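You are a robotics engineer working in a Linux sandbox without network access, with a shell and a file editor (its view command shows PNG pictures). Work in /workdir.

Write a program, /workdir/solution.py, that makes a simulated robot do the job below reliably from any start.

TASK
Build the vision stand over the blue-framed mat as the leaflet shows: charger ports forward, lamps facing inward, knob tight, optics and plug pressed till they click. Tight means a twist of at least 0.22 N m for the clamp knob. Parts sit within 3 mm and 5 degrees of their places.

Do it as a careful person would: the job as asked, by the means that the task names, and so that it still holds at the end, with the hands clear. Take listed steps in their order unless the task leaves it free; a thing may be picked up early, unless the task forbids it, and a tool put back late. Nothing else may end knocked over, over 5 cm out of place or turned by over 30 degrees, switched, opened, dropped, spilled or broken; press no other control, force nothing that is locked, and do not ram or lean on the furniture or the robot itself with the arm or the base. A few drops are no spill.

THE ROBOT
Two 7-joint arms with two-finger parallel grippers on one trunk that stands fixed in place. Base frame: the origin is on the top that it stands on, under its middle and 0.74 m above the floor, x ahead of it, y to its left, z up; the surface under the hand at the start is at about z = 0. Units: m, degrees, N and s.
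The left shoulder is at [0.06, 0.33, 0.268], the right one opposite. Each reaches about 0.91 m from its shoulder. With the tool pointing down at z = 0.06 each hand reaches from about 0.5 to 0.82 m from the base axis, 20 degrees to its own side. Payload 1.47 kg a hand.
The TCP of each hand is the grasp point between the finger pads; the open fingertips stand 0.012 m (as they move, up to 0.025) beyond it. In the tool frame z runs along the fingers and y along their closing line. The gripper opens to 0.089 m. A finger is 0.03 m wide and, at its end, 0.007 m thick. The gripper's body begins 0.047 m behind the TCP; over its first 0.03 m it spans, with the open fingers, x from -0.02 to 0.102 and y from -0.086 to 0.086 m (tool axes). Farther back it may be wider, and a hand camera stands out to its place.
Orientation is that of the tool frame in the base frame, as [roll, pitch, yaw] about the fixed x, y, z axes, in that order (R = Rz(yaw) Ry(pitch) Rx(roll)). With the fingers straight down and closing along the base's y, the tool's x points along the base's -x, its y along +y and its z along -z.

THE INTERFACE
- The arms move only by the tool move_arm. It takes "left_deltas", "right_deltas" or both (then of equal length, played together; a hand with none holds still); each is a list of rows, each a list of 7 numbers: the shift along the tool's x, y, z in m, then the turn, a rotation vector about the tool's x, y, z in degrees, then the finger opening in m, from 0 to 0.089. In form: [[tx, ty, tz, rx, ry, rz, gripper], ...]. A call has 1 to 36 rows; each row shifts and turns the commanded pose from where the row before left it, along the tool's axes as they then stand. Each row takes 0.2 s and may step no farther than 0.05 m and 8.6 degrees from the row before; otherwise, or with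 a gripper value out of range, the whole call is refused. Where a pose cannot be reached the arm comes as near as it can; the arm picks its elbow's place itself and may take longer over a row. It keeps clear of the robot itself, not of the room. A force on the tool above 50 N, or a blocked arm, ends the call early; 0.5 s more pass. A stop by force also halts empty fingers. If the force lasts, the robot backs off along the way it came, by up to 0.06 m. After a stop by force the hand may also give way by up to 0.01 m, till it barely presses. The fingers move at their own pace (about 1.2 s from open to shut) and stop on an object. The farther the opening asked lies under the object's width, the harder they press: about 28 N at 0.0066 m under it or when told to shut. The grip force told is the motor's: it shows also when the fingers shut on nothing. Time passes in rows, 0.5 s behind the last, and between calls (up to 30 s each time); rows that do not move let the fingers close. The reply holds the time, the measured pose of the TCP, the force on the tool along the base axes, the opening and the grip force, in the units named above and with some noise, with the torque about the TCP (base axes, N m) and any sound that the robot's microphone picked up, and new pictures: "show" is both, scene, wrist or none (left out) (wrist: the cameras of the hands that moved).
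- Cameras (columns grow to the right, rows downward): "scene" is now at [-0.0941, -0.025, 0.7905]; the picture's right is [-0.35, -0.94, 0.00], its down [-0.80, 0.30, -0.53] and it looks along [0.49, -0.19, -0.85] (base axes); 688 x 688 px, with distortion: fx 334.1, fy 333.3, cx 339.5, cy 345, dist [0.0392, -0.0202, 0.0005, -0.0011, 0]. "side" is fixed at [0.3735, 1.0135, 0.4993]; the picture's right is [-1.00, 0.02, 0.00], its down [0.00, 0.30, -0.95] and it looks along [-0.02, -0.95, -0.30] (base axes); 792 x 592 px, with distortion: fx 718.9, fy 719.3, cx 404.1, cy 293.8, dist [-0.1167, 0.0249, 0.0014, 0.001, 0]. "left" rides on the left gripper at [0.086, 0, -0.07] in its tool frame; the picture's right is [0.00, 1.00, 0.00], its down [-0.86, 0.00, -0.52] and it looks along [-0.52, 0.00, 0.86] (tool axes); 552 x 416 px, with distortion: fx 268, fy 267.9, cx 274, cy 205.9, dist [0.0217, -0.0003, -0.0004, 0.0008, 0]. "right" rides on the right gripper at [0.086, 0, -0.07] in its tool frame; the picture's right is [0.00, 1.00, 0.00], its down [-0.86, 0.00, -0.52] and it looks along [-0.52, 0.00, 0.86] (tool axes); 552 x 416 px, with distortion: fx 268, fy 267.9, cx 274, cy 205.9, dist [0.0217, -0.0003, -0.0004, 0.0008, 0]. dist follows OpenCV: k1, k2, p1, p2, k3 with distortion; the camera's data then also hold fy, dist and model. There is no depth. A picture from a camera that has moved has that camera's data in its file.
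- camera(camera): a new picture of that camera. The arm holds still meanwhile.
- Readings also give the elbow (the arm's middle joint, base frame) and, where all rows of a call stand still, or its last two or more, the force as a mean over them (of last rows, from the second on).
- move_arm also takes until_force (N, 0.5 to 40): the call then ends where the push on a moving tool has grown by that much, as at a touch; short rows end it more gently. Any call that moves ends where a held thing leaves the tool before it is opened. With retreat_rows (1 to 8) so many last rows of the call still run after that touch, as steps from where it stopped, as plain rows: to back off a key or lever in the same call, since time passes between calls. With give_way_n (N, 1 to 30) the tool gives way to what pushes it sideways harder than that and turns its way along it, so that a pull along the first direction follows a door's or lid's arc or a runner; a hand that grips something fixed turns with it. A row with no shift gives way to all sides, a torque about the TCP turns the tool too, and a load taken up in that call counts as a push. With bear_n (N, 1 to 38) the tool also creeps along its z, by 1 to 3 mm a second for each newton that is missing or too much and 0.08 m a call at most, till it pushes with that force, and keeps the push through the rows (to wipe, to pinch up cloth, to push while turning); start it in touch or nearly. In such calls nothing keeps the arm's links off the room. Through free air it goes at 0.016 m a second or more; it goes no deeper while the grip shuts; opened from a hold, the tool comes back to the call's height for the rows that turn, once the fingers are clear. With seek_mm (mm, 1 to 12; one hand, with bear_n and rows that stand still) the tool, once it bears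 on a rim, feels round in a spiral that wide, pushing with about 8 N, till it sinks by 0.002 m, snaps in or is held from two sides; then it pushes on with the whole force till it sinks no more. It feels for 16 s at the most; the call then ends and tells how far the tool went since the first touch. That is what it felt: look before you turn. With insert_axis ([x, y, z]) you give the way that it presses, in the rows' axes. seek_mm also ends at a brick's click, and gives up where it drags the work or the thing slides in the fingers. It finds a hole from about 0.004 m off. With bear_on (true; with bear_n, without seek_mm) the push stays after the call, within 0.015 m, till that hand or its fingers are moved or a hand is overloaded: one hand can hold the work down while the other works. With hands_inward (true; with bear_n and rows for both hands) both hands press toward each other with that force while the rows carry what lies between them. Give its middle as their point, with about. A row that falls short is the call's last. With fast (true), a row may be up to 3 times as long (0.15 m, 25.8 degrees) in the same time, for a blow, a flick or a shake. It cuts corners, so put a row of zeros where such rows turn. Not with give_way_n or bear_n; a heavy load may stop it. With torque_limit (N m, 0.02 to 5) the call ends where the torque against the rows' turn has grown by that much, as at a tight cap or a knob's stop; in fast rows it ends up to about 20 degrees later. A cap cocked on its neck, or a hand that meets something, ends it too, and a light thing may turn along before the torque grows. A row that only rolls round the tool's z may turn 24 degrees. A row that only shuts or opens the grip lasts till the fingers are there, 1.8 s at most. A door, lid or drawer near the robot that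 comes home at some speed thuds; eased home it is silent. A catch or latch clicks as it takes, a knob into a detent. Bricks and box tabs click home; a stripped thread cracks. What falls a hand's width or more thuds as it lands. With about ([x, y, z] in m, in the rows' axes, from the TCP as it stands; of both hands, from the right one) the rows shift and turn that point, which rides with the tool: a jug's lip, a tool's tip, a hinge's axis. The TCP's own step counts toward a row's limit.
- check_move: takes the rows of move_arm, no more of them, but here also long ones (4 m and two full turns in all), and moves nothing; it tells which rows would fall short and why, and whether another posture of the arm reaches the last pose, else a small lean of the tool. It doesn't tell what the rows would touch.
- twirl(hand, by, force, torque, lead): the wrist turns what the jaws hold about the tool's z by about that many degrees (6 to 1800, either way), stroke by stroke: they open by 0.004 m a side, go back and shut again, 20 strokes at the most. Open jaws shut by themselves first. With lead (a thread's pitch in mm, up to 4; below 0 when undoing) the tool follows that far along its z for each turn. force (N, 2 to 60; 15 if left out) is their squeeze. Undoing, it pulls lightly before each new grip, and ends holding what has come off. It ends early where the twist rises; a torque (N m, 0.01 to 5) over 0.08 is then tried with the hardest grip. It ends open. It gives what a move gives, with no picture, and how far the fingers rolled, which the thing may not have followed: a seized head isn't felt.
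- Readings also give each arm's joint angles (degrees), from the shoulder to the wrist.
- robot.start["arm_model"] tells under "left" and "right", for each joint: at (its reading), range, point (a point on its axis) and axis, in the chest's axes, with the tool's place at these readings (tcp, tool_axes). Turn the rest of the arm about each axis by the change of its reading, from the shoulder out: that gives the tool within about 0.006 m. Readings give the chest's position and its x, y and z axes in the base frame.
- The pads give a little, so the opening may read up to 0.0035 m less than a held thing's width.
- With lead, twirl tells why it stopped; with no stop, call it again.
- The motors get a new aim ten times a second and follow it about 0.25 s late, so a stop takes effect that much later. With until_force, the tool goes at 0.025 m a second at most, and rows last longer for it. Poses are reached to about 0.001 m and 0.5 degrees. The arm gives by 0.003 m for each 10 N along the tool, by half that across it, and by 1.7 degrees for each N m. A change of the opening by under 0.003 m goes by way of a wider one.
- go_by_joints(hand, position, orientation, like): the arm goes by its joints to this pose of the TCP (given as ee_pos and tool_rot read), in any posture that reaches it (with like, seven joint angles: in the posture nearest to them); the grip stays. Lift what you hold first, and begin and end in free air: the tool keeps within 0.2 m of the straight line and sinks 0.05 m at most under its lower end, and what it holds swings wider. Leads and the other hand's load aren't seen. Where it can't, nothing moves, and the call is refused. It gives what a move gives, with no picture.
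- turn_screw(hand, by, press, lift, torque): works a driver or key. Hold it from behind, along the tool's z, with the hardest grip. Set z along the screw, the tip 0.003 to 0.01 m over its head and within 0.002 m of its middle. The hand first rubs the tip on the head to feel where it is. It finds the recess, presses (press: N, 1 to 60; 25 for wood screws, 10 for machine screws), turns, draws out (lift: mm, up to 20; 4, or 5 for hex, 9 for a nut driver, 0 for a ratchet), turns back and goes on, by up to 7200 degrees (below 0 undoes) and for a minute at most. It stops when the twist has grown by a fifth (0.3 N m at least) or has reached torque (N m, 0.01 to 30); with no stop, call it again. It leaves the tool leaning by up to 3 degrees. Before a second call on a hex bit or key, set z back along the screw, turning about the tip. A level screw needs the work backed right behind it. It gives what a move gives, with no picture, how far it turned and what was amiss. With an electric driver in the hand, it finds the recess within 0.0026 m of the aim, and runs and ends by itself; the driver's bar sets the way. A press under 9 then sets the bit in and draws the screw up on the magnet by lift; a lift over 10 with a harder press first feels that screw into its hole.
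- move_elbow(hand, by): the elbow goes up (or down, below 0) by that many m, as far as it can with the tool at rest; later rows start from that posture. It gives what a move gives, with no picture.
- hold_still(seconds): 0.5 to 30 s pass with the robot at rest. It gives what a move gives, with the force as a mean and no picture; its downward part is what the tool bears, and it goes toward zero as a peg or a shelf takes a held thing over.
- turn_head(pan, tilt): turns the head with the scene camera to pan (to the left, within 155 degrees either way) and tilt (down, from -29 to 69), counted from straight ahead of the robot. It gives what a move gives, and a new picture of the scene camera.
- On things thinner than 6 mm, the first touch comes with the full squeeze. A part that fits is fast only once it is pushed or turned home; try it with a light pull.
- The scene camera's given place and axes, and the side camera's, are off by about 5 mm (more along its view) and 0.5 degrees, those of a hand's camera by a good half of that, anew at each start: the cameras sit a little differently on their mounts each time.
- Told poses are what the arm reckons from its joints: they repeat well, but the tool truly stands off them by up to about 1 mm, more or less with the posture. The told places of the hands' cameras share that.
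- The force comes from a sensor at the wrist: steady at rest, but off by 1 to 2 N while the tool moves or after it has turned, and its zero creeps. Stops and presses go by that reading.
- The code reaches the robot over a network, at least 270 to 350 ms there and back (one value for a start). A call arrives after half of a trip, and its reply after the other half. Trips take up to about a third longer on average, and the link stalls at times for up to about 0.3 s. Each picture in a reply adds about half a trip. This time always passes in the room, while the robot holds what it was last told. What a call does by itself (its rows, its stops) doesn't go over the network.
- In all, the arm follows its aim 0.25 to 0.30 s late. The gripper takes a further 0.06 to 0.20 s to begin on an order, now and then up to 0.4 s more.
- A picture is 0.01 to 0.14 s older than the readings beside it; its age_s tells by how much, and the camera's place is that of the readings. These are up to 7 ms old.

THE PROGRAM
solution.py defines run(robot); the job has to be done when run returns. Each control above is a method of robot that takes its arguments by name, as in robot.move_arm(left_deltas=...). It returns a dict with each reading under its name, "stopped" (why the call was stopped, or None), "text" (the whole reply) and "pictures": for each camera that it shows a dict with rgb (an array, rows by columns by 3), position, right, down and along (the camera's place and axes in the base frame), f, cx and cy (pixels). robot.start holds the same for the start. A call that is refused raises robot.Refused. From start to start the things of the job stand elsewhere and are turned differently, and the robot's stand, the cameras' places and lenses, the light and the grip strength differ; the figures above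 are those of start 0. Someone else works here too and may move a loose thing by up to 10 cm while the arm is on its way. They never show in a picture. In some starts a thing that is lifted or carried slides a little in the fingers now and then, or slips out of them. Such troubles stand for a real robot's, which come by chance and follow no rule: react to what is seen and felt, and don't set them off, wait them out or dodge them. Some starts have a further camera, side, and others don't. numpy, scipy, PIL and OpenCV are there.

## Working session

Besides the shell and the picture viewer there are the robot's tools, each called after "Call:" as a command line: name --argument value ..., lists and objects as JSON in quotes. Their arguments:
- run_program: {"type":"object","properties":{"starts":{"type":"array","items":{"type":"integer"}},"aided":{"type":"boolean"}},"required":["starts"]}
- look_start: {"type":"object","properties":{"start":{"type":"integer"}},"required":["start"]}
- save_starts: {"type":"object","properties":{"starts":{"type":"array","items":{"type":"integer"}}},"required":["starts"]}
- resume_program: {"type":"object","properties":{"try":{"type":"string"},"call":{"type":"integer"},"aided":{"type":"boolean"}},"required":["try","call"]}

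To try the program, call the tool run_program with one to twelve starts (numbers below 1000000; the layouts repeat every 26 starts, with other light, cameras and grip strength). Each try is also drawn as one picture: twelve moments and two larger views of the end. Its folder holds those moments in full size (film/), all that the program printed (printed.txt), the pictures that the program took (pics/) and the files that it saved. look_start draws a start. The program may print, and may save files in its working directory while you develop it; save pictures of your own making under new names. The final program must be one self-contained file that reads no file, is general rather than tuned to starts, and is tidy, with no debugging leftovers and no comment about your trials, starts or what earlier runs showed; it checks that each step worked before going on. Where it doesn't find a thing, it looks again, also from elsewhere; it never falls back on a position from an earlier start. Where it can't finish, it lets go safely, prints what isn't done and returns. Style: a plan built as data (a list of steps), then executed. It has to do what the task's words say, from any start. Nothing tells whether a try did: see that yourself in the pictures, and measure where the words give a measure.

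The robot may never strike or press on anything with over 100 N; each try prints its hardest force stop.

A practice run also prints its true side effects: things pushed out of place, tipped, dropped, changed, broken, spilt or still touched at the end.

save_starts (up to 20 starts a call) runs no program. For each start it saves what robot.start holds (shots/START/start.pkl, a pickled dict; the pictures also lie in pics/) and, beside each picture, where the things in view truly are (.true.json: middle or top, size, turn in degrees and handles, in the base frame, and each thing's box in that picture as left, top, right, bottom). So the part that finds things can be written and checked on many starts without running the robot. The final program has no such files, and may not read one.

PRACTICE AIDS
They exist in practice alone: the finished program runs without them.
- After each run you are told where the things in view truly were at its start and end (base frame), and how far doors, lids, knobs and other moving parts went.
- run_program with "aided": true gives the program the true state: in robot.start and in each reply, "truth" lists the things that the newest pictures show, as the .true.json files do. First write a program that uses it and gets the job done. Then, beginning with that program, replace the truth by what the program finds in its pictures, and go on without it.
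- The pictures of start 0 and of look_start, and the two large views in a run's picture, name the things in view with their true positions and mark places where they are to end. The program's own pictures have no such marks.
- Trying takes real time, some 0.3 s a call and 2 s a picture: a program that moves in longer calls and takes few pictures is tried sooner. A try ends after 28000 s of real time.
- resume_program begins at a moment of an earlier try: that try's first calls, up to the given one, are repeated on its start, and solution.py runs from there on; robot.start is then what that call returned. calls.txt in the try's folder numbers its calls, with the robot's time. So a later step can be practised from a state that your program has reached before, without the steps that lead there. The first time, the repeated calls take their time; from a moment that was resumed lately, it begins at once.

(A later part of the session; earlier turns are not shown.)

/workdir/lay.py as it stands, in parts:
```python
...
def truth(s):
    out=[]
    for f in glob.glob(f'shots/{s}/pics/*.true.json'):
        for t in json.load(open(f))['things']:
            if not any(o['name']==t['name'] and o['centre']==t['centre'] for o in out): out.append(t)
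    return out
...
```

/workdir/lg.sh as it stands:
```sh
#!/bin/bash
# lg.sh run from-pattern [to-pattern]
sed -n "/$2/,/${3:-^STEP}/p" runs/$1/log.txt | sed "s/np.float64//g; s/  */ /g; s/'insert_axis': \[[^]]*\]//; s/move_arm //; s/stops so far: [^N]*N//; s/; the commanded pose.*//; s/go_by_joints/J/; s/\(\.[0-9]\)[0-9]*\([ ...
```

```bash
cd /workdir && cat src/70_grasp.py src/80_job.py dev/spy.py dev/e11.py dev/h1.py lay.py dev/t_gr.py
```

```text
# ---------------------------------------------------------------- choosing grasps

AZIMUTHS = range(0, 360, 15)
PITCHES = (0, 15, -15, 30, -30, 45, -45, 60, -60, 90, -90, 75, -75, 110, -110, 135, -135, 180)
# How far the pads sit aside of the handle's middle, and how far their tips pass it.
OFFSETS = np.mgrid[-0.015:0.0151:0.002 * 1.25, 0:1, -0.006:0.0201:0.002].reshape(3, -1).T
LEAST_GAP = 2.5 * MM
KEEP_OUT = Shape(rod(140, 0, 200, 'any'), spacing=10)


@dataclass(frozen=True)
class Grasp:
    """A way to hold a kind of part: round its axis by the azimuth, leaning from it by the pitch."""
    kind: Kind
    azimuth: int
    pitch: int

    @property
    def width(self):
        return round(2 * self.kind.handle.half[int(self.azimuth % 180 == 0)], 4)

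    def tool(self, offset=(0, 0, 0)):
        """The tool's pose in the part's frame."""
        handle = self.kind.handle
        return (shift(*handle.at, (handle.bottom + handle.top) / 2) @ turn(EZ, self.azimuth) @ DOWN
                @ turn(EY, self.pitch) @ pose(offset) @ shift(z=-tip_reach(self.width)))


@cache
def looseness(kind, across, pitch):
    """For each of OFFSETS, how poorly the pads hold the handle and clear the rest of the part."""
    grasp, handle = Grasp(kind, across, pitch), kind.handle
    flat, half = handle.half[across // 90] - handle.corner, (handle.top - handle.bottom) / 2
    face = np.mgrid[-flat:flat + 1e-6:MM, 0:1, -half:half + 1e-6:MM].reshape(3, -1).T @ turn(EY, pitch)[:3, :3]
    x, _, z = np.moveaxis(face - OFFSETS[:, None], -1, 0)
    inside = np.min([PAD_WIDTH * MM / 2 - abs(x), -z, PAD_LENGTH * MM + z], 0)
    weights = ramp(inside, 0, MM) + 1e-9
    weights /= weights.sum(1, keepdims=True)
    spread = np.sqrt(np.maximum(weights @ np.sum(face ** 2, 1) - np.sum((weights @ face) ** 2, 1), 0))
    cost = (2 * ramp(spread, 4.2 * MM, MM) + 1.5 * ramp(inside.max(1), 13 * MM, 3 * MM)
            + abs(OFFSETS[:, 0]) / 0.03 + abs(OFFSETS[:, 2] - 0.01) / 0.05)
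    clear = clearance(grasp.tool(), grasp.width + 2 * LEAST_GAP, Body(kind.shape, pose()), OFFSETS)
    return np.where((inside.max(1) > 2.4 * MM) & (clear > 0), cost, np.inf)


@cache
def gripper_points(opening):
    """Points on the gripper, and how far each must keep off things."""
    fingers, whole = fingers_shape(opening).cloud, thinned(gripper_shape(opening).cloud, 8 * MM)
    points = np.r_[fingers[fingers[:, 2] > -0.025], whole[whole[:, 2] <= -0.025]]
    return points, 0.8 * MM + 6 * MM * ramp(points[:, 2], 0, -0.07)


def clearance(tool, opening, body, offsets=np.zeros((1, 3))):
    """How much more room than it needs the gripper has from the body, at each offset of the tool."""
    points, margins = gripper_points(opening)
    points, offsets = apply(tool, points), offsets @ tool[:3, :3].T
    near = body.distance(points + offsets.mean(0)) - margins < 0.01 + np.linalg.norm(offsets - offsets.mean(0), axis=1).max()
    return np.min(body.distance(points[near] + offsets[:, None]) - margins[near], 1, initial=0.01)


class Table:
    @staticmethod
    def distance(points):
        return points[..., 2] - 0.6 * MM


class Clutter:
    """Points at which things of unknown kinds seem to be."""

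    def __init__(self, points):
        self.tree = cKDTree(points)

    def distance(self, points):
        return self.tree.query(points, distance_upper_bound=0.05)[0] - 2 * MM


class Site:
    """A part where it is to be taken up or set down, with all that is round it."""

    def __init__(self, part, bodies, bench, cost=0.0):
        self.part, self.bench, self.cost = part, bench, cost
        self.bodies = part.beside(bodies + [Body(KEEP_OUT, arm.foot.T) for arm in bench.arms], 0.2)
        self.clutter = Clutter(bench.clutter())
        self.crowding, self.access = cache(self.crowding), cache(self.access)

    def tightness(self, tool, opening, offsets):
        """For each offset, how hard it is to keep the gripper clear; infinite where it is not."""
        cost = np.zeros(len(offsets))
        for body in (Table, *self.bodies, self.clutter):
            free = np.isfinite(cost)
            if free.any():
                room = clearance(tool, opening, body, offsets[free])
                blocked = 4 if body is self.clutter else np.inf
                cost[free] += np.where(room > 0, ramp(room, 0.01, 0) ** 3, blocked)
        return cost

    def crowding(self, grasp):
        """For each of OFFSETS, how hard that grasp is here."""
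        cost = looseness(grasp.kind, grasp.azimuth % 180 if grasp.kind.sides else 0, grasp.pitch) / 2
        tool = self.part.T @ grasp.tool()
        lean = angle_between(tool[:3, 2], -EZ)
        cost = cost + ((lean / 45) ** 2 + lean / 90 + 3 * abs(tool[2, 1]) if lean < 66 else np.inf)
        free = np.isfinite(cost)
        cost[free] += self.tightness(tool, grasp.width + 2 * LEAST_GAP, OFFSETS[free])
        return cost

    def opening(self, grasp, offset):
        """How wide the fingers can open here."""
        openings = [round(grasp.width + 2 * gap, 4) for gap in (0.007, 0.005, 0.0035, LEAST_GAP)]
        costs = [self.tightness(self.part.T @ grasp.tool(), opening, offset[None])[0] for opening in openings]
        return next(opening for opening, cost in zip(openings, costs) if cost <= costs[-1] + 0.3)

    def paths(self, grasp, offset):
        """Ways from free air down to the grasp: straight, or slanting in toward the nearest arm's foot."""
        tool = self.part.T @ grasp.tool(offset)
        away = unit(min(((tool[:3, 3] - arm.foot.middle) * [1, 1, 0] for arm in self.bench.arms), key=np.linalg.norm))
        lifts = np.arange(0, max(self.bench.floor(self.part) + 0.02 - self.part.cloud[:, 2].min(), 0.07) + 0.02, 0.02)
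        for slant in (0 * away, 0.4 * away, 0.9 * away):
            path = [pose(lift * EZ + max(lift - 0.02, 0) * slant) @ tool for lift in lifts[::-1]]
            if all(clearance(T, grasp.width + 2 * LEAST_GAP, body)[0] > 0 for T in path[:-1] for body in self.bodies):
                yield path

    def access(self, arm, grasp, index):
        """The arm's way down to the grasp: its awkwardness, the posture at its top, and its poses."""
        for path in self.paths(grasp, OFFSETS[index]):
            if found := arm.choose_posture(path, self.room):
                return found[1], found[0], path
        return np.inf, None, None

    @cached_property
    def room(self):
        return self.bench.room(floor=0.03)


@dataclass
class Move:
    """One arm takes a part from one site to another. The two grasps are the same to a symmetric part."""
    cost: float
    arm: Arm
    index: int
    source: Site
    take: Grasp
    target: Site
    give: Grasp

    @property
    def offset(self):
        return OFFSETS[self.index]

    @property
    def ends(self):
        return (self.source, self.take), (self.target, self.give)


def choose_move(source, targets, arms, failed, limit=12.0):
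    """The easiest move from the source to one of the targets, or None."""
    kind, best, usual = source.part.kind, None, 0.5
    azimuths = AZIMUTHS[::6] if kind.sides else AZIMUTHS
    for pitch in PITCHES:
        if best and abs(pitch) / 90 + (pitch / 45) ** 2 / 2 > best.cost - 1.5:
            break
        moves = []
        for a, target in itertools.product(azimuths, targets):
            take = Grasp(kind, a, pitch)
            for b in azimuths if np.isfinite(source.crowding(take).min()) else ():
                if (a - b) * kind.sides % 360 == 0:
                    give = Grasp(kind, b, pitch)
                    costs = source.crowding(take) + target.crowding(give) + target.cost
                    moves += [Move(costs.min() + penalty, arm, costs.argmin(), source, take, target, give)
                              for arm, penalty in arms.items() if costs.min() + penalty < limit]
        known = {}

        def estimate(move):
            return move.cost + sum(known.get((move.arm, *end), usual) for end in move.ends)

        while moves and estimate(move := min(moves, key=estimate)) < (best.cost - 0.2 if best else limit):
            for site, grasp in move.ends:
                if (move.arm, site, grasp) not in known:
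                    tool = site.part.T @ grasp.tool(move.offset)
                    alike = sum(arm is move.arm and np.all(np.less(apart(tool, T), (0.02, 20))) for arm, T in failed)
                    known[move.arm, site, grasp] = max(site.access(move.arm, grasp, move.index)[0], usual) + alike
                    break
            else:
                best = replace(move, cost=estimate(move))
    return best


# ---------------------------------------------------------------- doing the steps

class Builder(Bench):
    """Carries out the steps of the plan."""

    def host(self, step):
        return next((part for part in self.built.values() if part.kind is step.host), self.plate)

    def recheck(self, part, picture):
        """Correct the part's pose by a new picture."""
        others = part.beside(self.others(part), 0.12)
        if part.tilt < 1:
            T = fit(part, [picture], (2, 2, 0.2, 0, 0, 4 * bool(part.kind.sides)), others, search=10)
        else:
            T = fit(part, [picture] + best_views(part.cloud, self.overview, others), (2, 2, 2, 6, 6, 6), others, search=10)
        seen = rated(part.at(T), [picture], others)
        log('recheck', part.kind.name, np.round(apart(part.T, T), 4), round(seen.rating, 2), seen.info, seen.middle * 1e3)
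        if seen.rating < 0.15:
            raise Trouble(f'the {part.kind.name} is not where it was')
        part.T = T

    def take(self, move):
        arm, part, grasp = self.use(move.arm), move.source.part, move.take
        _, posture, path = move.source.access(arm, grasp, move.index)
        arm.travel(posture, self.room())
        arm.opening = move.source.opening(grasp, move.offset)
        self.recheck(part, arm.picture())
        low = part.cloud[:, 2].max() + 0.045
        self.recheck(part, arm.picture(*[T for T in path if T[2, 3] > low]))
        correction = part.T @ grasp.tool(move.offset) @ inverse(path[-1])
        path = [correction @ T if T[2, 3] < low + 0.02 else T for T in path]
        arm.play(arm.rows(*[T for T in path if T[2, 3] < low + 0.02], step=0.005), until_force=5)
        log('short', apart(arm.T, path[-1]))
        if apart(arm.T, path[-1])[0] > 3 * MM:
            raise Trouble(f'the fingers did not get round the {part.kind.name}')
        arm.grip(grasp.width - 0.01)
        arm.play(arm.still(2))
        log('width', arm.width - grasp.width)
        if abs(arm.width - grasp.width + 1.5 * MM) > 4 * MM:
            raise Trouble(f'the fingers missed the {part.kind.name}')
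        error = step_of(inverse(arm.T) @ path[-1]) * [1, 0, 1, 0, 1, 0]
        arm.load = part.at(nudge(error) @ inverse(move.give.tool(move.offset)))
        self.things = self.clutter()
        self.loose.remove(part)
        arm.glide(*path[-2::-1])

    def give(self, move, step):
        arm, host = move.arm, self.host(step)
        _, posture, path = move.target.access(arm, move.give, move.index)
        arm.travel(posture, self.room())
        above = shift(z=step.depth * MM + 0.014) @ path[-1]
        picture = arm.picture(*[T for T in path if T[2, 3] > above[2, 3]], above)
        picture.tag = 'give'
        held = arm.load.at(arm.T @ arm.load.T)
        picture.extra = [(step.kind.name, held.T), (step.host and step.host.name, host.T)]
        others = host.beside(self.others(host), 0.1) + [held]
        T = fit(host, [picture], (1.5, 1.5, 0.5, 0.1, 0.1, 1), others, search=8)
        log('host', step_of(inverse(step.goal(host)) @ step.goal(Body(host.shape, T))) * [1e3, 1e3, 1e3, 57, 57, 57], round(edge_support(Body(host.shape, T), [picture], others), 2))
        host.T = T
        T = fit(held, [picture], (1, 0.5, 0.5, 0.1, 1, 0.1), search=8, axes=arm.T[:3, :3], masked=False)
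        log('held', (held.at(T).middle - held.middle) @ arm.T[:3, :3] * 1e3, round(apart(T, held.T)[1], 1), round(edge_support(held.at(T), [picture], masked=False), 2))
        picture.extra += [(step.kind.name, T), (step.host and step.host.name, host.T)]
        arm.load.T = inverse(arm.T) @ T
        seat = step.goal(host) @ inverse(arm.load.T)
        arm.glide(shift(z=step.depth * MM + 0.004) @ seat)
        arm.play(arm.rows(shift(z=-0.002) @ seat, step=0.0015), until_force=4)
        log('short', (arm.T - seat)[:3, 3] * 1e3)
        if step.finish == 'screw':
            arm.play(arm.still(5), bear_n=6)
            arm.load = None
            for _ in range(4):
                reply = arm.read(self.robot.twirl(hand=arm.name, by=1800, force=20, torque=0.35, lead=1.25))
                log('short', (arm.T - seat)[:3, 3] * 1e3)
                if reply['stopped']:
                    break
        elif arm.T[2, 3] - seat[2, 3] > 2.5 * MM:
            arm.play(arm.still(5), bear_n=25 if step.finish == 'click' else 12, seek_mm=4, insert_axis=(-arm.T[2, :3]).tolist())
            log('short', (arm.T - seat)[:3, 3] * 1e3)
        elif step.finish == 'click':
            arm.play(arm.still(6), bear_n=25)
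            log('short', (arm.T - seat)[:3, 3] * 1e3)
        arm.load = None
        arm.grip(move.target.opening(move.give, move.offset))
        picture = arm.picture(shift(z=0.045) @ arm.T)
        picture.tag = 'done'
        part = self.built[step] = move.target.part.at(step.goal(host))
        T = fit(part, [picture], (0.5, 0.5, 3, 0.3, 0.3, 2), part.beside(self.others(part), 0.1), search=10)
        picture.extra = [(step.kind.name, part.T), (step.host and step.host.name, host.T)]
        log('seated', step_of(inverse(part.T) @ T) * [1e3, 1e3, 1e3, 57, 57, 57], part.middle * 1e3, truth_near(self.robot, part))
        arm.glide(path[0])

    def carry_out(self, step):
        part = max((part for part in self.loose if part.kind is step.kind), key=lambda part: part.rating)
        others = self.others(part)
        move = choose_move(Site(part, others, self), [Site(part.at(step.goal(self.host(step))), others, self)], self.handicaps, [])
        log('STEP', step.kind.name, round(move.cost, 1), move.arm.name, move.take.pitch, move.give.azimuth, move.offset * 1e3)
        self.take(move)
        self.give(move, step)


import time as _time, pickle as _pickle
np.set_printoptions(precision=2,suppress=True,linewidth=200)
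_LOG=open('log.txt','w')
def log(*a): print(*a,file=_LOG,flush=True)
class Spy:
    def __init__(s,robot): s._r=robot; s.start=robot.start; s.Refused=robot.Refused; s.n=0; s.t0=_time.time(); s.truth=robot.start.get('truth'); s.last=robot.start; s.inside=0
    def __getattr__(s,name):
        def call(**kw):
            s.n+=1; t=_time.time()
            h=kw.get('hand') or kw.get('camera') or ('left' if 'left_deltas' in kw else 'right')
            opts={k:v for k,v in kw.items() if k not in('hand','camera','left_deltas','right_deltas','position','orientation','like')}
            rows=kw.get(h+'_deltas')
            head=f'  #{s.n} {name} {h[0]} '+(f'{len(rows)}r ' if rows else '')+(str(opts) if opts else '')
            try: o=getattr(s._r,name)(**kw)
            except s.Refused as e: log(head,'REFUSED',np.array(kw.get('like',[])),e); s.n-=1; raise
            s.inside+=_time.time()-t
            if 'truth' in o and o['truth']: s.truth=o['truth']
            notes=[l for l in o['text'].split('\n') if not l.startswith(('left_','right_','chest','head','clock','left joints allow','right joints allow','truth','taken'))]
            if h+'_ee_pos' in o:
                s.last=o
                dq=' dq%.0f'%abs(np.array(kw['like'])-o[h+'_joint angles']).max()+' q'+str(np.round(o[h+'_joint angles']).astype(int)) if 'like' in kw else ''
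                log(head,'t',o['clock'],'p',np.array(o[h+'_ee_pos'])*1000,'F',np.array(o[h+'_contact_force']),'M',np.array(o[h+'_ft_torque']),'w',round(o[h+'_gripper_width']*1000,1),o[h+'_grip_force'],dq,*notes)
            else: log(head,*[n[:300] for n in notes])
            return o
        return call
def slim(p):
    return dict(rgb=p.rgb,K=p.K,size=p.size,told=p.told,error=p.mount.error,spheres=p.spheres,hand=getattr(p,'hand',None),width=getattr(p,'width',None),tool=p.fingers.T if p.fingers else None,tag=getattr(p,'tag',None),q=getattr(p,'q',None),n=getattr(p,'n',None),extra=getattr(p,'extra',None))
PICS=[]
_pic=Arm.picture
def _picture(self,*a,**k):
    p=_pic(self,*a,**k); p.hand=self.name; p.width=self.width; p.q=self.q; p.n=self.robot.n; PICS.append(p); [o.__dict__.pop(k,0) for o in PICS[18:-12] for k in ('smooth','light','colours','grain')]; log('    pic',len(PICS)-1); return p
Arm.picture=_picture
def dump(**extra): _pickle.dump(dict(pics=[slim(p) for p in PICS],**extra),open('p.pkl','wb'))
import traceback as _tb
def guarded(f):
    def run(robot):
        robot=Spy(robot)
        try: f(robot)
        except Exception as e: log(_tb.format_exc()); print('CRASH',repr(e)[:150])
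        print(round(_time.time()-robot.t0),round(robot.inside),_time.strftime('%X'))
    return run
def truth_near(robot,part):
    ts=[t for t in robot.truth or [] if part.kind.name.split()[-1] in t['name'].split()[-1]]
    if not ts: return ''
    t=min(ts,key=lambda t:np.linalg.norm(part.middle-t['centre'])); return 'TRUE',t['centre'],t['yaw'],t['tilt'],t['foot_top_z']
@guarded
def run(robot):
    B=Builder(robot)
    try:
        B.survey()
        for p in B.loose: log(p.kind.name,round(p.rating,2),p.middle*1e3,round(p.tilt))
        for step in PLAN: B.carry_out(step)
    finally:
        dump(plate=B.plate.T)
import glob,os,time
for f in sorted(glob.glob('/workdir/src/*.py')): exec(compile(open(f).read(),f,'exec'))
for f in ('dev/pic0.py','dev/mont.py'): exec(open('/workdir/'+f).read())
import pickle
sys.path.insert(0,'/workdir')
np.set_printoptions(precision=2,suppress=True,linewidth=170)
def crop(pic,bodies,size=300,span=None,gam=0.7,centre=None,flip=True):
    """zoomed crop round the first body with edges drawn"""
    b=bodies[0] if bodies else None
    c3=b.middle if centre is None else centre
    c=pic.project(c3); r=(span or b.shape.radius*1.25)/pic.pixel_size(c3); k=size/(2*r)
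    im=cv2.warpAffine(pic.rgb,np.array([[k,0,size/2-k*c[0]],[0,k,size/2-k*c[1]]]),(size,size),flags=cv2.INTER_CUBIC)
    im=(255*(im/255.)**gam).astype(np.uint8)
    for b in bodies:
        p,t,bd,_=b.shape.edges(apply(inverse(b.T),pic.eye)); uv=(pic.project(p,b.T)-c)*k+size/2
        for u,x in zip(uv,bd):
            if abs(u).max()<5000: cv2.circle(im,tuple(np.round(u*4).astype(int).tolist()),3,(0,255,255) if x else (255,0,255),-1,cv2.LINE_AA,2)
    return np.ascontiguousarray(im[::-1,::-1]) if flip else im
def ortho(pic,T,xr,yr,res,grid=10,gam=0.7):
    p=Pic.__new__(Pic); p.rgb=pic.rgb; p.f=np.diag(pic.K)[:2]; p.c=pic.K[:2,2]; p.dist=np.zeros(5); p.T=pic.T
    return p.ortho(T,xr,yr,res,grid,gam)
def label(im,t): cv2.putText(im,t,(2,im.shape[0]-4),0,0.42,(0,0,0),3); cv2.putText(im,t,(2,im.shape[0]-4),0,0.42,(255,255,0),1); return im
def load(run):
    if isinstance(run,int): run=glob.glob('/workdir/runs/%03d_*'%run)[0]
    D=pickle.load(open(run+'/p.pkl','rb')); M={}; out=[]
    for d in D['pics']:
        p=Picture.__new__(Picture); p.__dict__.update({k:v for k,v in d.items() if k not in('error','tool')})
        p.mount=M.setdefault(d['hand'],Mount(d['error'])); p.fingers=Body(fingers_shape(round(d['width'],4)),d['tool']); out.append(p)
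    D['pics']=out; D['mounts']=M; D['start']=int(run.split('start')[-1]); return D
def measure(shape,obs,spread=(3,3,0,0,0,3),jit=0.3,prior=1.0,reach=2,masked=True,only=False,quiet=False):
    """obs: list of (T, pictures, others). Prints fitted prism dimensions."""
    K=len(shape.prisms); rows=[];res=[];W=[]; npic=sum(len(o[1]) for o in obs); n=6*K+6*len(obs)+3*npic+1; k=0
    for gi,(T,pics,others) in enumerate(obs):
        for p in pics:
            m=Match(Body(shape,T),p,reach,others,masked); P=m.points; k+=1
            if not len(P): continue
            r=m.misses(T); G=np.array([(m.misses(T@pose(1e-4*e))-r)*10 for e in np.eye(3)]).T  # px per mm
            J=np.zeros((len(P),n)); done=np.zeros(len(P),bool)
            for i,pr in list(enumerate(shape.prisms))[::-1]:
                mid=np.full(len(P),(pr.top+pr.bottom)/2)
                on=(abs(pr.distance(P[:,0],P[:,1],mid))<1e-6)&(P[:,2]>pr.bottom-1e-6)&(P[:,2]<pr.top+1e-6)&~done; done|=on
                d=(P[:,:2]-pr.at)/pr.half; rod_=abs(pr.corner-pr.half[0])<1e-9
                J[on,6*i]=((G[:,0]*d[:,0]+rod_*G[:,1]*d[:,1])/2)[on]; J[on,6*i+1]=0 if rod_ else (G[:,1]*d[:,1]/2)[on]
                J[on,6*i+2]=G[on,0]*(pr.at[0]!=0); J[on,6*i+3]=G[on,1]*(pr.at[1]!=0)
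                thin=pr.top-pr.bottom<0.3*MM
                J[on,6*i+4]=(G[:,2]*(abs(P[:,2]-pr.bottom)<1e-6))[on]*(not thin); J[on,6*i+5]=(G[:,2]*(abs(P[:,2]-pr.top)<1e-6))[on]*(not thin)
            pv=pose(apply(T,shape.middle))
            for a in range(6):
                e=np.zeros(6); e[a]=1e-4 if a<3 else np.radians(.1); J[:,6*K+6*gi+a]=(m.misses(pv@nudge(e)@inverse(pv)@T)-r)*10
            o=6*K+6*len(obs)+3*(k-1); J[:,o:o+3]=G
            a,b=[p.sample(p.smooth,(m.targets+s*2*m.normals)[None])[0].mean(1) for s in(1,-1)]; J[:,-1]=(a-b)/(a+b+10)
            rows.append(J);res.append(r);W.append(m.weights*(m.bounding if only else 1))
    J=np.vstack(rows);r=np.concatenate(res);W=np.concatenate(W)
    sp=np.r_[[prior]*(6*K),list(spread)*len(obs),[jit]*(3*npic),1]+1e-6; x=np.zeros(n)
    for tol in (reach,reach,1,1,.7,.7,.7):
        w=W/(1+((r+J@x)/tol)**2)**2; H=J.T*w@J+np.diag(sp**-2); x=-np.linalg.solve(H,J.T*w@r)
    sd=np.sqrt(np.diag(np.linalg.inv(H)))
    print('res %.3f -> %.3f  bias %.2f'%(np.median(abs(r[W>.2])),np.median(abs((r+J@x)[W>.2])),x[-1]))
    if not quiet:
      for i,pr in enumerate(shape.prisms):
        v=np.r_[2*pr.half,pr.at,pr.bottom,pr.top]/MM
        print('  ',pr.colour,' '.join('%s %.4g>%.2f'%(nm,a,a+d) for nm,a,d,s in zip(('sx','sy','x','y','z0','z1'),v,x[6*i:],sd[6*i:]) if s<0.5*prior))
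    return x
def recal(D,quiet=True):
    B=Bench.__new__(Bench); D['plates']={}
    for h,m in D['mounts'].items():
        B.plate=Body(PLATE,D['plate']); a=Arm.__new__(Arm); a.mount=m; e=step_of(m.error)
        r=B.calibrate(a,[p for p in D['pics'] if p.hand==h and p.tag=='cal']); D['plates'][h]=B.plate.T
        if not quiet: print(D['start'],h,round(r,2),(step_of(m.error)-e)*1e3,B.plate.T[:3,3]*1e3)
    return D
import lay
NAMES={'side lamp':'side lamp','charger':'demo charger','purple pin':None}
def bench(D):
    class R: start=pickle.load(open(f'/workdir/shots/{D["start"]%26}/start.pkl','rb'))
    B=Bench(R); B.plate=Body(PLATE,D['plate']); return B
def miss(part,s):
    nm=part.kind.name; nm='corner peg' if 'peg' in nm else NAMES.get(nm,nm)
    ts=[t for t in lay.truth(s%26) if t['name']==nm]
    if not ts: return 0,0,0
    t=min(ts,key=lambda t:np.linalg.norm(part.middle-t['centre']))
    dy={'side lamp':-90,'part nest':90,'demo charger':90,'camera arm':90}.get(nm,0); per=360/part.kind.sides if part.kind.sides else 0
    return np.linalg.norm(part.middle-t['centre'])*1e3,part.tilt-t['tilt'],((heading(part.T[:,0])-t['yaw']-dy+per/2)%per-per/2 if per and not t['tilt'] else 0)
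import json,glob,pickle
import numpy as np
def truth(s):
    out=[]
    for f in glob.glob(f'shots/{s}/pics/*.true.json'):
        for t in json.load(open(f))['things']:
            if not any(o['name']==t['name'] and o['centre']==t['centre'] for o in out): out.append(t)
    return out
if __name__=='__main__':
    import collections
    D=collections.defaultdict(list)
    for s in range(26):
        T=truth(s)
        d=pickle.load(open(f'shots/{s}/start.pkl','rb'))
        print(s,len(T),d['left_ee_pos'],d['right_ee_pos'],d['head pan, tilt'],[ (t['name'],t['tilt']) for t in T if t.get('tilt',0)])
        for t in T: D[t['name']].append(t['centre']+[t['yaw']]+t['size'])
    for k,v in D.items():
        v=np.array(v); print(k,len(v),v.min(0),v.max(0))
exec(open('dev/h1.py').read())
K={k.name:k for k in KIT}
for s in sys.argv[1:]:
    D=load(f'runs/013_start{s}'); B=bench(D); P=B.table_points()
    B.loose=[Part(K[n].shape,T,K[n],r) for n,T,r in pickle.load(open(f'/tmp/found{s}.pkl','rb'))]
    B.things=find_clutter(D['pics'],P)
    for a in B.arms: a.q=REST.copy(); a.waiting=a.spheres(a.q)[0]
    for st in PLAN:
        t0=time.time(); p=[p for p in B.loose if p.kind is st.kind][0]
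        host=B.plate if st.host is None else [v for v in B.built.values() if v.kind is st.host][0]
        O=B.others(p); g=p.at(st.goal(host))
        m=choose_move(Site(p,O,B),[Site(g,O,B)],{a:0 for a in B.arms},[])
        print(s,st.kind.name,round(p.tilt),'%.1fs'%(time.time()-t0),m and ('%.1f'%m.cost,m.arm.name,m.take.pitch,m.give.azimuth,m.offset[::2]*1e3,m.source.opening(m.take,m.offset).item()))
        B.loose.remove(p); B.built[st]=g
```

```bash
cd /workdir && ls runs runs/014_start3 && W=230 ./lg.sh 014_start3 "STEP black" "STEP green" && W=230 ./lg.sh 014_start11 "STEP ring" "xxxx"; grep -n "^STEP" runs/014_start3/log.txt
```

```text
runs:
003_start0
004_start3
005_start3
006_start4
007_start3
008_start20
009_start20
009_start3
009_start5
010_start3
010_start8
011_start10
011_start11
011_start16
011_start3
011_start8
012_start0
012_start1
012_start2
012_start4
013_start0
013_start1
013_start12
013_start14
013_start17
013_start20
013_start22
013_start4
013_start5
013_start6
013_start7
013_start9
014_start11
014_start16
014_start3
015_start3
016_start3
017_start11
018_start3

runs/014_start3:
calls.txt
film
film.png
log.txt
p.pkl
pics
printed.txt
solution.py
STEP black peg 1.6 left 0 135 [0. 0. 6.]
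 #74 J r t 224.7 p [ 84.3 -186.5 395. ] F [ 1.1 -0.7 0.3] M [0.09 0.14 0.04] w 88.9 0.2 dq2 q[103 -64 4 135 -15 109 -67]
 #75 J r t 227.8 p [ 285.4 -377.9 381.4] F [-0.3 -0.3 0.1] M [ 0.05 -0.07 0.01] w 88.9 0.1 dq0 q[ -5 -47 1 130 -8 97 -33]
 #76 J r t 230.9 p [ -76.9 -622.1 348.9] F [ 0.1 -0.2 0.4] M [0.03 0. 0. ] w 88.9 0.0 dq4 q[-111 -30 -3 125 -2 85 2]
 #77 J l t 234.4 p [404.3 612.9 316.4] F [ 0.4 -0.5 0.4] M [ 0.04 0.07 -0.02] w 88.9 0.0 dq3 q[-42 -6 4 110 -4 77 -69]
 #78 J l t 236.8 p [512. 0.7 239.7] F [-0.2 -0.1 0.1] M [ 0. -0.03 0. ] w 88.9 0.0 dq2 q[ 21 18 18 94 -6 70 -139]
 #79 l 1r {'show': 'wrist'} t 239.8 p [513. 1.8 240. ] F [-0.3 -0.2 0.3] M [ 0.03 -0.04 0. ] w 30.0 0.1 
recheck black peg [0. 0.] 0.74 ((0.82), (0.82), 1) [512.72 1.73 14.75]
 #80 l 13r t 243.8 p [512.8 2. 79.2] F [-0.4 0. 0. ] M [ 0.01 -0.05 -0.01] w 30.0 0.0 
 #81 l 1r {'show': 'wrist'} t 244.8 p [512.7 2.2 79.2] F [0. 0.1 0.2] M [-0.02 0.01 0. ] w 30.0 0.1 
recheck black peg [0. 0.] 0.3 ((0.28), (0.57), 1) [512.73 1.14 14.72]
 #82 l 11r {'until_force': 5} t 248.3 p [512.5 1.1 39.4] F [ 0. -0.2 0.2] M [0.02 0.01 0. ] w 30.0 0.0 
short ((0.00048638932105131503), (0.04965046005774625))
 #83 l 1r t 250.0 p [512.6 1.4 39.6] F [ 0.1 0. -0.2] M [0. 0.02 0.01] w 16.0 23.8 
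 #84 l 2r t 251.3 p [512.7 1.4 39.6] F [ 0.2 0.1 -0.1] M [-0.02 0.02 0.01] w 16.0 24.0 
width 0.0
 #85 l 17r t 255.7 p [513.3 2.4 239.7] F [ 0.3 -0.2 -0.3] M [ 0.03 0.04 -0.01] w 16.0 24.1 
 #86 J l t 259.9 p [ 398.6 -116.3 243.2] F [ 0.6 -0.3 0.3] M [0.01 0.11 0. ] w 16.0 23.9 dq2 q[35 18 21 92 -7 71 12]
 #87 l 14r t 263.6 p [ 398.2 -116.1 69.7] F [ 0.6 -0.5 -0.2] M [0.04 0.11 0. ] w 16.0 24.0 
 #88 l 1r {'show': 'wrist'} t 264.8 p [ 398.8 -116.6 70.2] F [ 0.4 -0.5 -0.1] M [ 0.04 0.08 -0.01] w 16.0 24.3 
host [-1.37 -1.59 0.9 -0.01 0.02 -0.12] 0.76
held [-0.7 0.21 0.22] 0.7 0.74
 #89 l 1r t 266.2 p [ 396.6 -117.5 60.5] F [ 0.8 -0.3 0.3] M [ 0.01 0.14 -0.01] w 16.0 24.4 
 #90 l 13r {'until_force': 4} t 268.6 p [ 396.2 -117.3 54.3] F [-0.4 0.4 0.3] M [ 0.01 -0.01 0. ] w 16.0 24.4 stopped in row 8 (left hand): the force on the tool changed by as much as was asked
short [-0.3 -0.22 9.83]
 #91 l 5r {'bear_n': 12, 'seek_mm': 4, } t 272.0 p [ 396.1 -116.5 43.2] F [-0.5 0.3 0.4] M [-0.04 0. 0. ] w 16.0 24.1 the left tool went since the first touch: [-0.0003, 0.001, -0.0108] stopped in row 5 (left hand): it sank and be
short [-0.4 0.59 -1.26]
 #92 l 1r t 273.5 p [ 396.1 -116.6 43.1] F [0. 0. 0.1] M [0. 0.01 0.01] w 29.6 0.1 
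 #93 l 3r t 275.0 p [ 395.7 -116. 87.9] F [-0.2 0.2 -0.2] M [-0.02 -0.01 0. ] w 29.6 0.0 
 #94 l 1r {'show': 'wrist'} t 276.0 p [ 396.1 -116.8 88.3] F [-0.1 -0.1 -0.2] M [ 0. -0.01 0. ] w 29.6 0.1 
seated [-0.08 -0.11 -0.89 0.01 -0. -0. ] [ 397.05 -117.65 19.71] ('TRUE', [0.397, -0.117, 0.019], 176.0, 0, [0.004, 0.034])
 #95 l 8r t 278.7 p [ 397. -115. 243.8] F [-0.1 0. 0. ] M [0. 0. 0.] w 29.6 0.1 
STEP yellow peg 1.6 right 0 45 [0. 0. 6.]
 #96 J l t 282.6 p [554.6 231.6 283.5] F [0.1 0.1 0. ] M [-0.01 0.02 0.01] w 29.6 0.0 dq3 q[ 0 6 14 101 -5 74 9]
 #97 J l t 284.7 p [440.8 558.8 316.9] F [0.4 0.2 0.1] M [-0.03 0.06 0. ] w 29.6 0.0 dq1 q[-39 -6 10 109 -3 78 6]
 #98 J l t 287.1 p [-77.2 619.8 348.3] F [-0.1 0. 0. ] M [ 0.02 -0.01 0. ] w 29.6 0.0 dq4 q[-111 -30 -3 125 -2 85 1]
 #99 J r t 289.9 p [ 399.8 -454.5 297.5] F [-0.2 -0.4 0.1] M [ 0.06 -0.06 0.01] w 88.9 0.1 dq1 q[-25 -23 5 128 1 75 -50]
 #100 J r t 292.5 p [ 397.2 -160.1 268.9] F [-0.3 -0.5 0.2] M [ 0.07 -0.07 0. ] w 88.9 0.0 dq0 q[ 17 -20 9 130 2 70 -76]
 #101 J r t 295.2 p [170.1 44.9 240.2] F [0.9 0.2 0.3] M [-0.01 0.13 0.02] w 88.9 0.0 dq1 q[ 58 -16 14 131 4 65 -103]
 #102 r 1r {'show': 'wrist'} t 297.9 p [168.9 45.4 240.2] F [ 0.4 0. -0.1] M [0. 0.05 0.01] w 30.0 0.1 
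recheck yellow peg [0. 0.] 0.47 ((0.75), (0.54), 1) [139.9 110.24 15.04]
 #103 r 17r t 302.6 p [141.8 102.3 79.9] F [ 0.2 -0.4 0.1] M [0.06 0.03 0. ] w 30.0 0.1 
 #104 r 1r {'show': 'wrist'} t 303.7 p [142. 102. 80.1] F [ 0.2 -0.4 0.5] M [0.06 0.03 0.01] w 30.0 0.0 
recheck yellow peg [0. 0.] 0.66 ((0.75), (0.76), 1) [140.24 110.92 15.01]
 #105 r 11r {'until_force': 5} t 307.4 p [140.4 110.3 40.4] F [ 0.2 0.3 -0.4] M [-0.04 0.03 0. ] w 30.0 0.1 
short ((0.0009221319644905769), (0.166045670235695))
 #106 r 1r t 309.0 p [139.5 110.2 40.4] F [ 0.1 -0.2 -0.4] M [0.02 0.02 0. ] w 15.6 24.2 
 #107 r 2r t 310.3 p [139.5 110.3 40.4] F [ 0. -0.1 -0.4] M [0.02 0. 0. ] w 15.6 24.4 
width -0.00040000000000000105
 #108 r 20r t 315.2 p [169.7 44.7 241.1] F [ 0.5 0. -0.5] M [0. 0.07 0. ] w 15.6 24.8 
 #109 J r REFUSED [ -45.64 7.28 95.33 98.13 -7.29 82.62 -174.21] it found no way there; nothing moved
 #109 r 10r t 319.9 p [395.6 5.5 345.5] F [ 0.1 0.2 -0.7] M [-0.01 0.02 -0.01] w 15.6 24.2 
 #110 J r t 322.9 p [363.4 9.6 406.1] F [ 0.5 -0.1 -0.4] M [0.01 0.05 0. ] w 15.6 24.6 dq1 q[ 53 -12 5 105 -20 78 -164]
 #111 J r REFUSED [ -38.46 8.41 86.81 113.23 -9.14 66.58 -172.91] it found no way there; nothing moved
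 #111 r 8r t 327.1 p [397.3 4.4 245.4] F [ 0.2 0.2 -0.9] M [-0.02 0.04 0. ] w 15.6 24.5 
 #112 r 16r t 331.2 p [396.7 5. 70.8] F [ 0.1 0.3 -0.4] M [-0.04 0.03 0.01] w 15.6 23.9 
 #113 r 1r {'show': 'wrist'} t 332.2 p [397. 4.9 71.2] F [ 0.8 0.3 -0.4] M [-0.03 0.14 0. ] w 15.6 24.5 
host [ 0.4 1.17 -0.82 -0.03 0.15 0.14] 0.91
held [-0.25 0.1 0.44] 0.7 0.72
 #114 r 1r t 333.8 p [397.4 6.7 60. ] F [ 0.2 -0.2 -0.6] M [0.03 0.04 0. ] w 15.6 24.4 
 #115 r 12r {'until_force': 4} t 337.1 p [397.5 7.2 44. ] F [0.1 0.2 0.8] M [ 0.04 -0.02 0. ] w 15.6 24.4 stopped in row 12 (right hand): the force on the tool changed by as much as was asked
short [ 0.33 0.06 -0.1 ]
 #116 r 1r t 338.7 p [397.5 7.2 44. ] F [ 0. 0.1 -0.1] M [-0.01 0. 0. ] w 29.6 0.0 
 #117 r 3r t 340.2 p [397.4 6.8 89.5] F [-0.1 0. 0. ] M [-0.01 -0.02 0. ] w 29.6 0.1 
 #118 r 1r {'show': 'wrist'} t 341.2 p [397.4 7.1 89.3] F [-0.2 0.1 0.1] M [-0.01 -0.02 -0.01] w 29.6 0.1 
seated [ 0.16 -0.02 -0.3 0.01 -0.01 -0. ] [397.74 7.53 18.89] ('TRUE', [0.397, 0.007, 0.019], 34.0, 0, [0.004, 0.034])
 #119 r 8r t 343.9 p [395.8 5.6 244.6] F [ 0. 0.1 -0.1] M [-0.01 -0.01 -0.01] w 29.6 0.0 
STEP green peg 2.8 left 0 15 [-2.5 0. 4. ]
STEP ring light 4.2 right 0 0 [0. 0. 6.]
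 #353 J l t 1070.1 p [550.1 242. 301.4] F [-0.4 -2.3 -1.4] M [ 0.37 -0.06 -0.01] w 30.8 0.1 dq4 q[ -2 5 15 100 -5 77 -93] 
 #354 J l t 1071.8 p [434.8 561.4 326. ] F [-0.4 -3.9 -2.3] M [ 0.59 -0.01 -0.05] w 30.8 0.0 dq3 q[-40 -7 10 108 -4 80 -61] 
 #355 J l t 1074.4 p [-76.3 623. 348.4] F [-0.5 -2.6 -1.5] M [ 0.4 -0.06 0. ] w 30.8 0.0 dq4 q[-111 -30 -3 125 -1 85 1] 
 #356 J r t 1077.0 p [ 10.6 -771. 413.5] F [-1.4 -0.8 -0.2] M [ 0.16 -0.05 0.2 ] w 39.6 0.0 dq2 q[-95 -31 10 132 -39 51 16] 
 #357 J r t 1078.7 p [ 341.2 -738.5 421.3] F [-2.5 -1.1 -0.4] M [ 0.09 -0.03 0.53] w 39.6 0.2 dq1 q[-82 -32 25 139 -74 16 30] 
 #358 J r t 1080.4 p [ 481.5 -429.9 257.1] F [-2.7 -2.1 0.4] M [ 0.32 -0.12 0.49] w 39.6 0.0 dq1 q[ -68 -34 39 146 -109 -20 42] 
 #359 J r t 1082.2 p [ 245.3 -263.5 135.2] F [-1. -1.4 0.2] M [ 0.36 -0.12 0.11] w 39.6 0.1 dq0 q[ -54 -35 53 153 -146 -55 56] 
 #360 r 1r {'show': 'wrist'} t 1084.1 p [ 245.4 -263.7 136.2] F [-0.9 -1.5 0.3] M [ 0.39 -0.09 0.11] w 71.6 0.0 
recheck ring light [0. 0.] 0.73 ((0.83), (0.8), 1) [ 246.2 -264.18 13.21]
 #361 r 6r t 1086.6 p [ 245.6 -263. 75.7] F [-1. -1.4 0.6] M [ 0.36 -0.11 0.11] w 71.6 0.0 
 #362 r 1r {'show': 'wrist'} t 1087.7 p [ 245.6 -263.2 75.9] F [-1. -1.5 0.3] M [ 0.38 -0.11 0.11] w 71.6 0.0 
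recheck ring light [0. 0.] 0.79 ((0.89), (0.84), 1) [ 246.4 -264.51 13.14]
 #363 r 10r {'until_force': 5} t 1091.0 p [ 247.5 -264.5 35.8] F [0. 0. 0.4] M [ 0.01 -0.01 0. ] w 71.6 0.0 
short ((0.0005928809242316447), (0.3664805940771829))
 #364 r 1r t 1092.6 p [ 247.5 -264.5 36. ] F [-0.4 0.2 0.8] M [-0.02 -0.01 -0.01] w 57.6 25.7 
 #365 r 2r t 1093.8 p [ 247.6 -264.5 36. ] F [-0.5 0.2 0.9] M [-0.02 -0.03 -0.01] w 57.6 25.9 
width -0.0004000000000000045
 #366 r 9r t 1096.5 p [ 245.2 -263.6 136.1] F [-0.1 0.3 -0.5] M [-0.03 -0.01 0. ] w 57.6 26.2 
 #367 J r REFUSED [-22.19 -30.14 37.97 135.32 -68.24 16. -47.05] it found no way there; nothing moved
 #367 r 16r t 1101.3 p [ 554.7 -174.3 409. ] F [-0.6 1.2 -1.3] M [-0.24 -0.09 -0.14] w 57.2 24.7 
 #368 J r REFUSED [-29.01 -40.32 42.36 124.35 -57.96 21.18 -59.49] it found no way there; nothing moved
 #368 r 10r t 1104.6 p [ 536.1 -154.9 564. ] F [-0.7 1.4 -1.3] M [-0.25 -0.1 -0.17] w 57.2 24.6 
 #369 J r REFUSED [-33.81 -45.37 36.36 115.35 -58.16 15.93 -57.29] it found no way there; nothing moved
 #369 r 10r t 1107.8 p [ 499.6 -170.8 703.1] F [-0.7 1. -1.5] M [-0.23 -0.08 -0.12] w 57.2 24.3 
 #370 J r REFUSED [-36.01 -44.07 30.41 110.4 -55.41 15.98 -57.09] it found no way there; nothing moved
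 #370 r 10r t 1111.8 p [ 486.6 -231.4 768.3] F [-0.7 1.2 -1.6] M [-0.22 -0.08 -0.12] w 57.2 24.7 
Traceback (most recent call last):
 File "solution.py", line 1850, in run
 try: f(robot)
 ~^^^^^^^
 File "solution.py", line 1864, in run
 for step in PLAN: B.carry_out(step)
 ~~~~~~~~~~~^^^^^^
 File "solution.py", line 1810, in carry_out
 self.give(move, step)
 ~~~~~~~~~^^^^^^^^^^^^
 File "solution.py", line 1762, in give
 arm.travel(posture, self.room())
 ~~~~~~~~~~^^^^^^^^^^^^^^^^^^^^^^
 File "solution.py", line 1354, in travel
 raise Trouble(f'the {self.name} arm has no clear way')
<run_path>.Trouble: the right arm has no clear way

109:STEP black peg 1.6 left 0 135 [0. 0. 6.]
145:STEP yellow peg 1.6 right 0 45 [0. 0. 6.]
184:STEP green peg 2.8 left 0 15 [-2.5  0.   4. ]
218:STEP red peg 1.6 left 0 135 [0. 0. 6.]
250:STEP part nest 1.7 left 0 90 [0. 0. 4.]
282:STEP charger 1.2 left 0 0 [0. 0. 2.]
312:STEP side lamp 1.1 right 0 90 [0. 0. 6.]
348:STEP side lamp 1.0 left 0 0 [ 0.  0. 10.]
381:STEP column 1.0 right 0 90 [ 0.  0. 10.]
415:STEP camera arm 2.4 left 0 0 [0. 0. 2.]
449:STEP clamp collar 4.3 right 0 90 [0. 0. 2.]
484:STEP clamp knob 1.1 left 0 90 [0. 0. 6.]
524:STEP purple pin 1.2 left 0 15 [0. 0. 4.]
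556:STEP ring light 6.3 left -30 225 [-10.   0.   4.]
592:STEP lens 3.0 right 0 15 [5. 0. 4.]
627:STEP camera 1.0 left 0 0 [ 0.  0. 10.]
665:STEP radio plug 1.6 left 0 0 [0. 0. 8.]
```

View /workdir/start0/pics/000_scene.png

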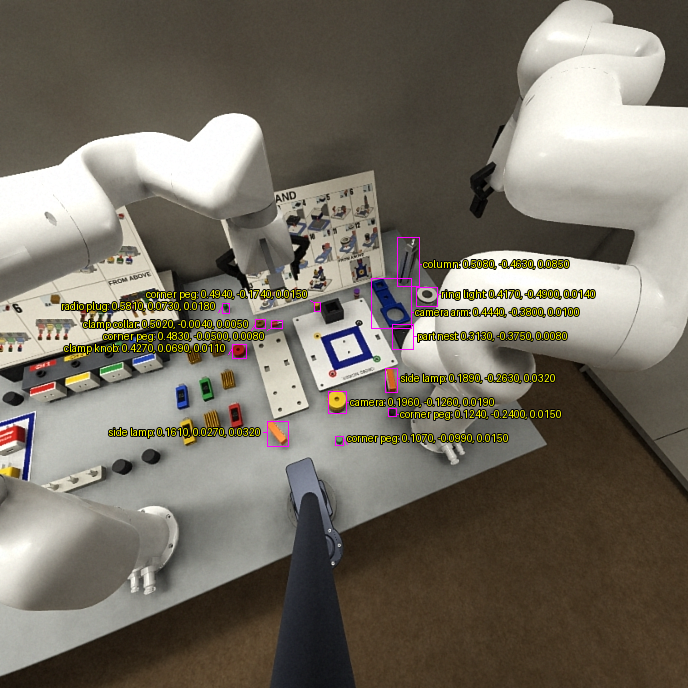

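```bash
cd /workdir && export OMP_NUM_THREADS=1 OPENBLAS_NUM_THREADS=1 && python3 - <<'E'
import lay,numpy as np,json
print(json.dumps(lay.truth(5)[0]))
print(sorted({t['name'] for s in range(26) for t in lay.truth(s)}))
for s in range(26):
    T=lay.truth(s)
    print(s,[(t['name'],t['tilt'],np.round(np.array(t['centre'])*1e3).astype(int).tolist(),t['foot_top_z']) for t in T if t.get('tilt',0)])
E
ls /tmp/found* ; cat dev/t_find.py; cat dev/mont.py
```

```text
{"name": "corner peg", "centre": [0.226, 0.208, 0.008], "size": [0.016, 0.016, 0.03], "yaw": -59.0, "tilt": 90, "foot_top_z": [-0.001, 0.017], "box": [230, 324, 248, 334]}
['camera', 'camera arm', 'clamp collar', 'clamp knob', 'column', 'corner peg', 'demo charger', 'lens', 'part nest', 'radio plug', 'ring light', 'side lamp']
0 [('corner peg', 90, [483, -50, 8], [-0.003, 0.019])]
1 [('corner peg', 90, [399, -180, 8], [-0.002, 0.017])]
2 [('corner peg', 90, [412, -174, 8], [-0.002, 0.017]), ('corner peg', 90, [214, -362, 8], [-0.003, 0.019])]
3 []
4 [('corner peg', 90, [219, 67, 8], [-0.003, 0.019])]
5 [('corner peg', 90, [226, 208, 8], [-0.001, 0.017]), ('corner peg', 90, [258, 74, 8], [-0.002, 0.017]), ('side lamp', 82, [303, 218, 15], [-0.005, 0.035]), ('radio plug', 94, [277, 214, 8], [-0.004, 0.02])]
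6 [('corner peg', 90, [401, -28, 8], [-0.002, 0.017])]
7 [('side lamp', 78, [463, -44, 14], [-0.008, 0.035])]
8 []
9 [('side lamp', 64, [216, 211, 21], [-0.017, 0.059])]
10 []
11 []
12 [('side lamp', 72, [444, 29, 18], [-0.003, 0.038])]
13 [('corner peg', 90, [205, -202, 8], [-0.003, 0.019])]
14 [('corner peg', 90, [362, -175, 8], [-0.002, 0.017]), ('corner peg', 90, [312, -174, 8], [-0.003, 0.019])]
15 [('corner peg', 90, [255, 205, 8], [-0.002, 0.017])]
16 []
17 [('corner peg', 90, [320, 23, 8], [-0.003, 0.019]), ('side lamp', 48, [509, -68, 27], [-0.015, 0.069])]
18 [('corner peg', 90, [202, -244, 8], [-0.003, 0.019])]
19 [('corner peg', 90, [256, -195, 8], [-0.002, 0.017]), ('corner peg', 90, [300, -197, 8], [-0.003, 0.019])]
20 []
21 []
22 [('corner peg', 90, [428, -178, 8], [-0.002, 0.017])]
23 []
24 []
25 [('corner peg', 90, [319, 24, 8], [-0.002, 0.017])]
/tmp/found0.pkl
/tmp/found1.pkl
/tmp/found12.pkl
/tmp/found14.pkl
/tmp/found17.pkl
/tmp/found2.pkl
/tmp/found20.pkl
/tmp/found22.pkl
/tmp/found4.pkl
/tmp/found5.pkl
/tmp/found6.pkl
/tmp/found7.pkl
/tmp/found9.pkl
exec(open('dev/h1.py').read())
for s in sys.argv[1:]:
    D=load(f'runs/013_start{s}' if s!='2' else 'runs/012_start2'); B=bench(D); P=B.table_points(); O=B.bodies(); t0=time.time()
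    F=find_parts(KIT,D['pics'],P,O); out=[]
    pickle.dump([(p.kind.name,p.T,p.rating) for p in F],open(f'/tmp/found{s}.pkl','wb'))
    for k in dict.fromkeys(KIT):
        f=[p for p in F if p.kind is k]
        if len(f)<KIT.count(k): out.append(k.name.upper()+' MISSING')
        for p in f:
            m=miss(p,int(s))
            if m[0]>3.5 or abs(m[1])>8 or abs(m[2])>4 or p.rating<0.45: out.append('%s %.2f(%.2f,%.2f,%d) %.0f/%.0f/%.0f'%(k.name,p.rating,*p.info,*m))
    print(s,'%.0fs'%(time.time()-t0),*out,sep=' | ',flush=True)
import sys,numpy as np,cv2
def mont(ims,cols,path,scale=1.0,flip=False):
    ims=[cv2.resize(np.ascontiguousarray(i[::-1,::-1] if flip else i),None,fx=scale,fy=scale,interpolation=cv2.INTER_CUBIC if scale>1 else cv2.INTER_AREA) for i in ims]
    h=max(i.shape[0] for i in ims); w=max(i.shape[1] for i in ims)
    rows=(len(ims)+cols-1)//cols
    W=np.zeros((rows*h,cols*w,3),np.uint8)
    for k,i in enumerate(ims):
        if i.ndim==2: i=np.dstack([i]*3)
        W[(k//cols)*h:(k//cols)*h+i.shape[0],(k%cols)*w:(k%cols)*w+i.shape[1]]=i
    cv2.imwrite(path,W[:,:,::-1])
```

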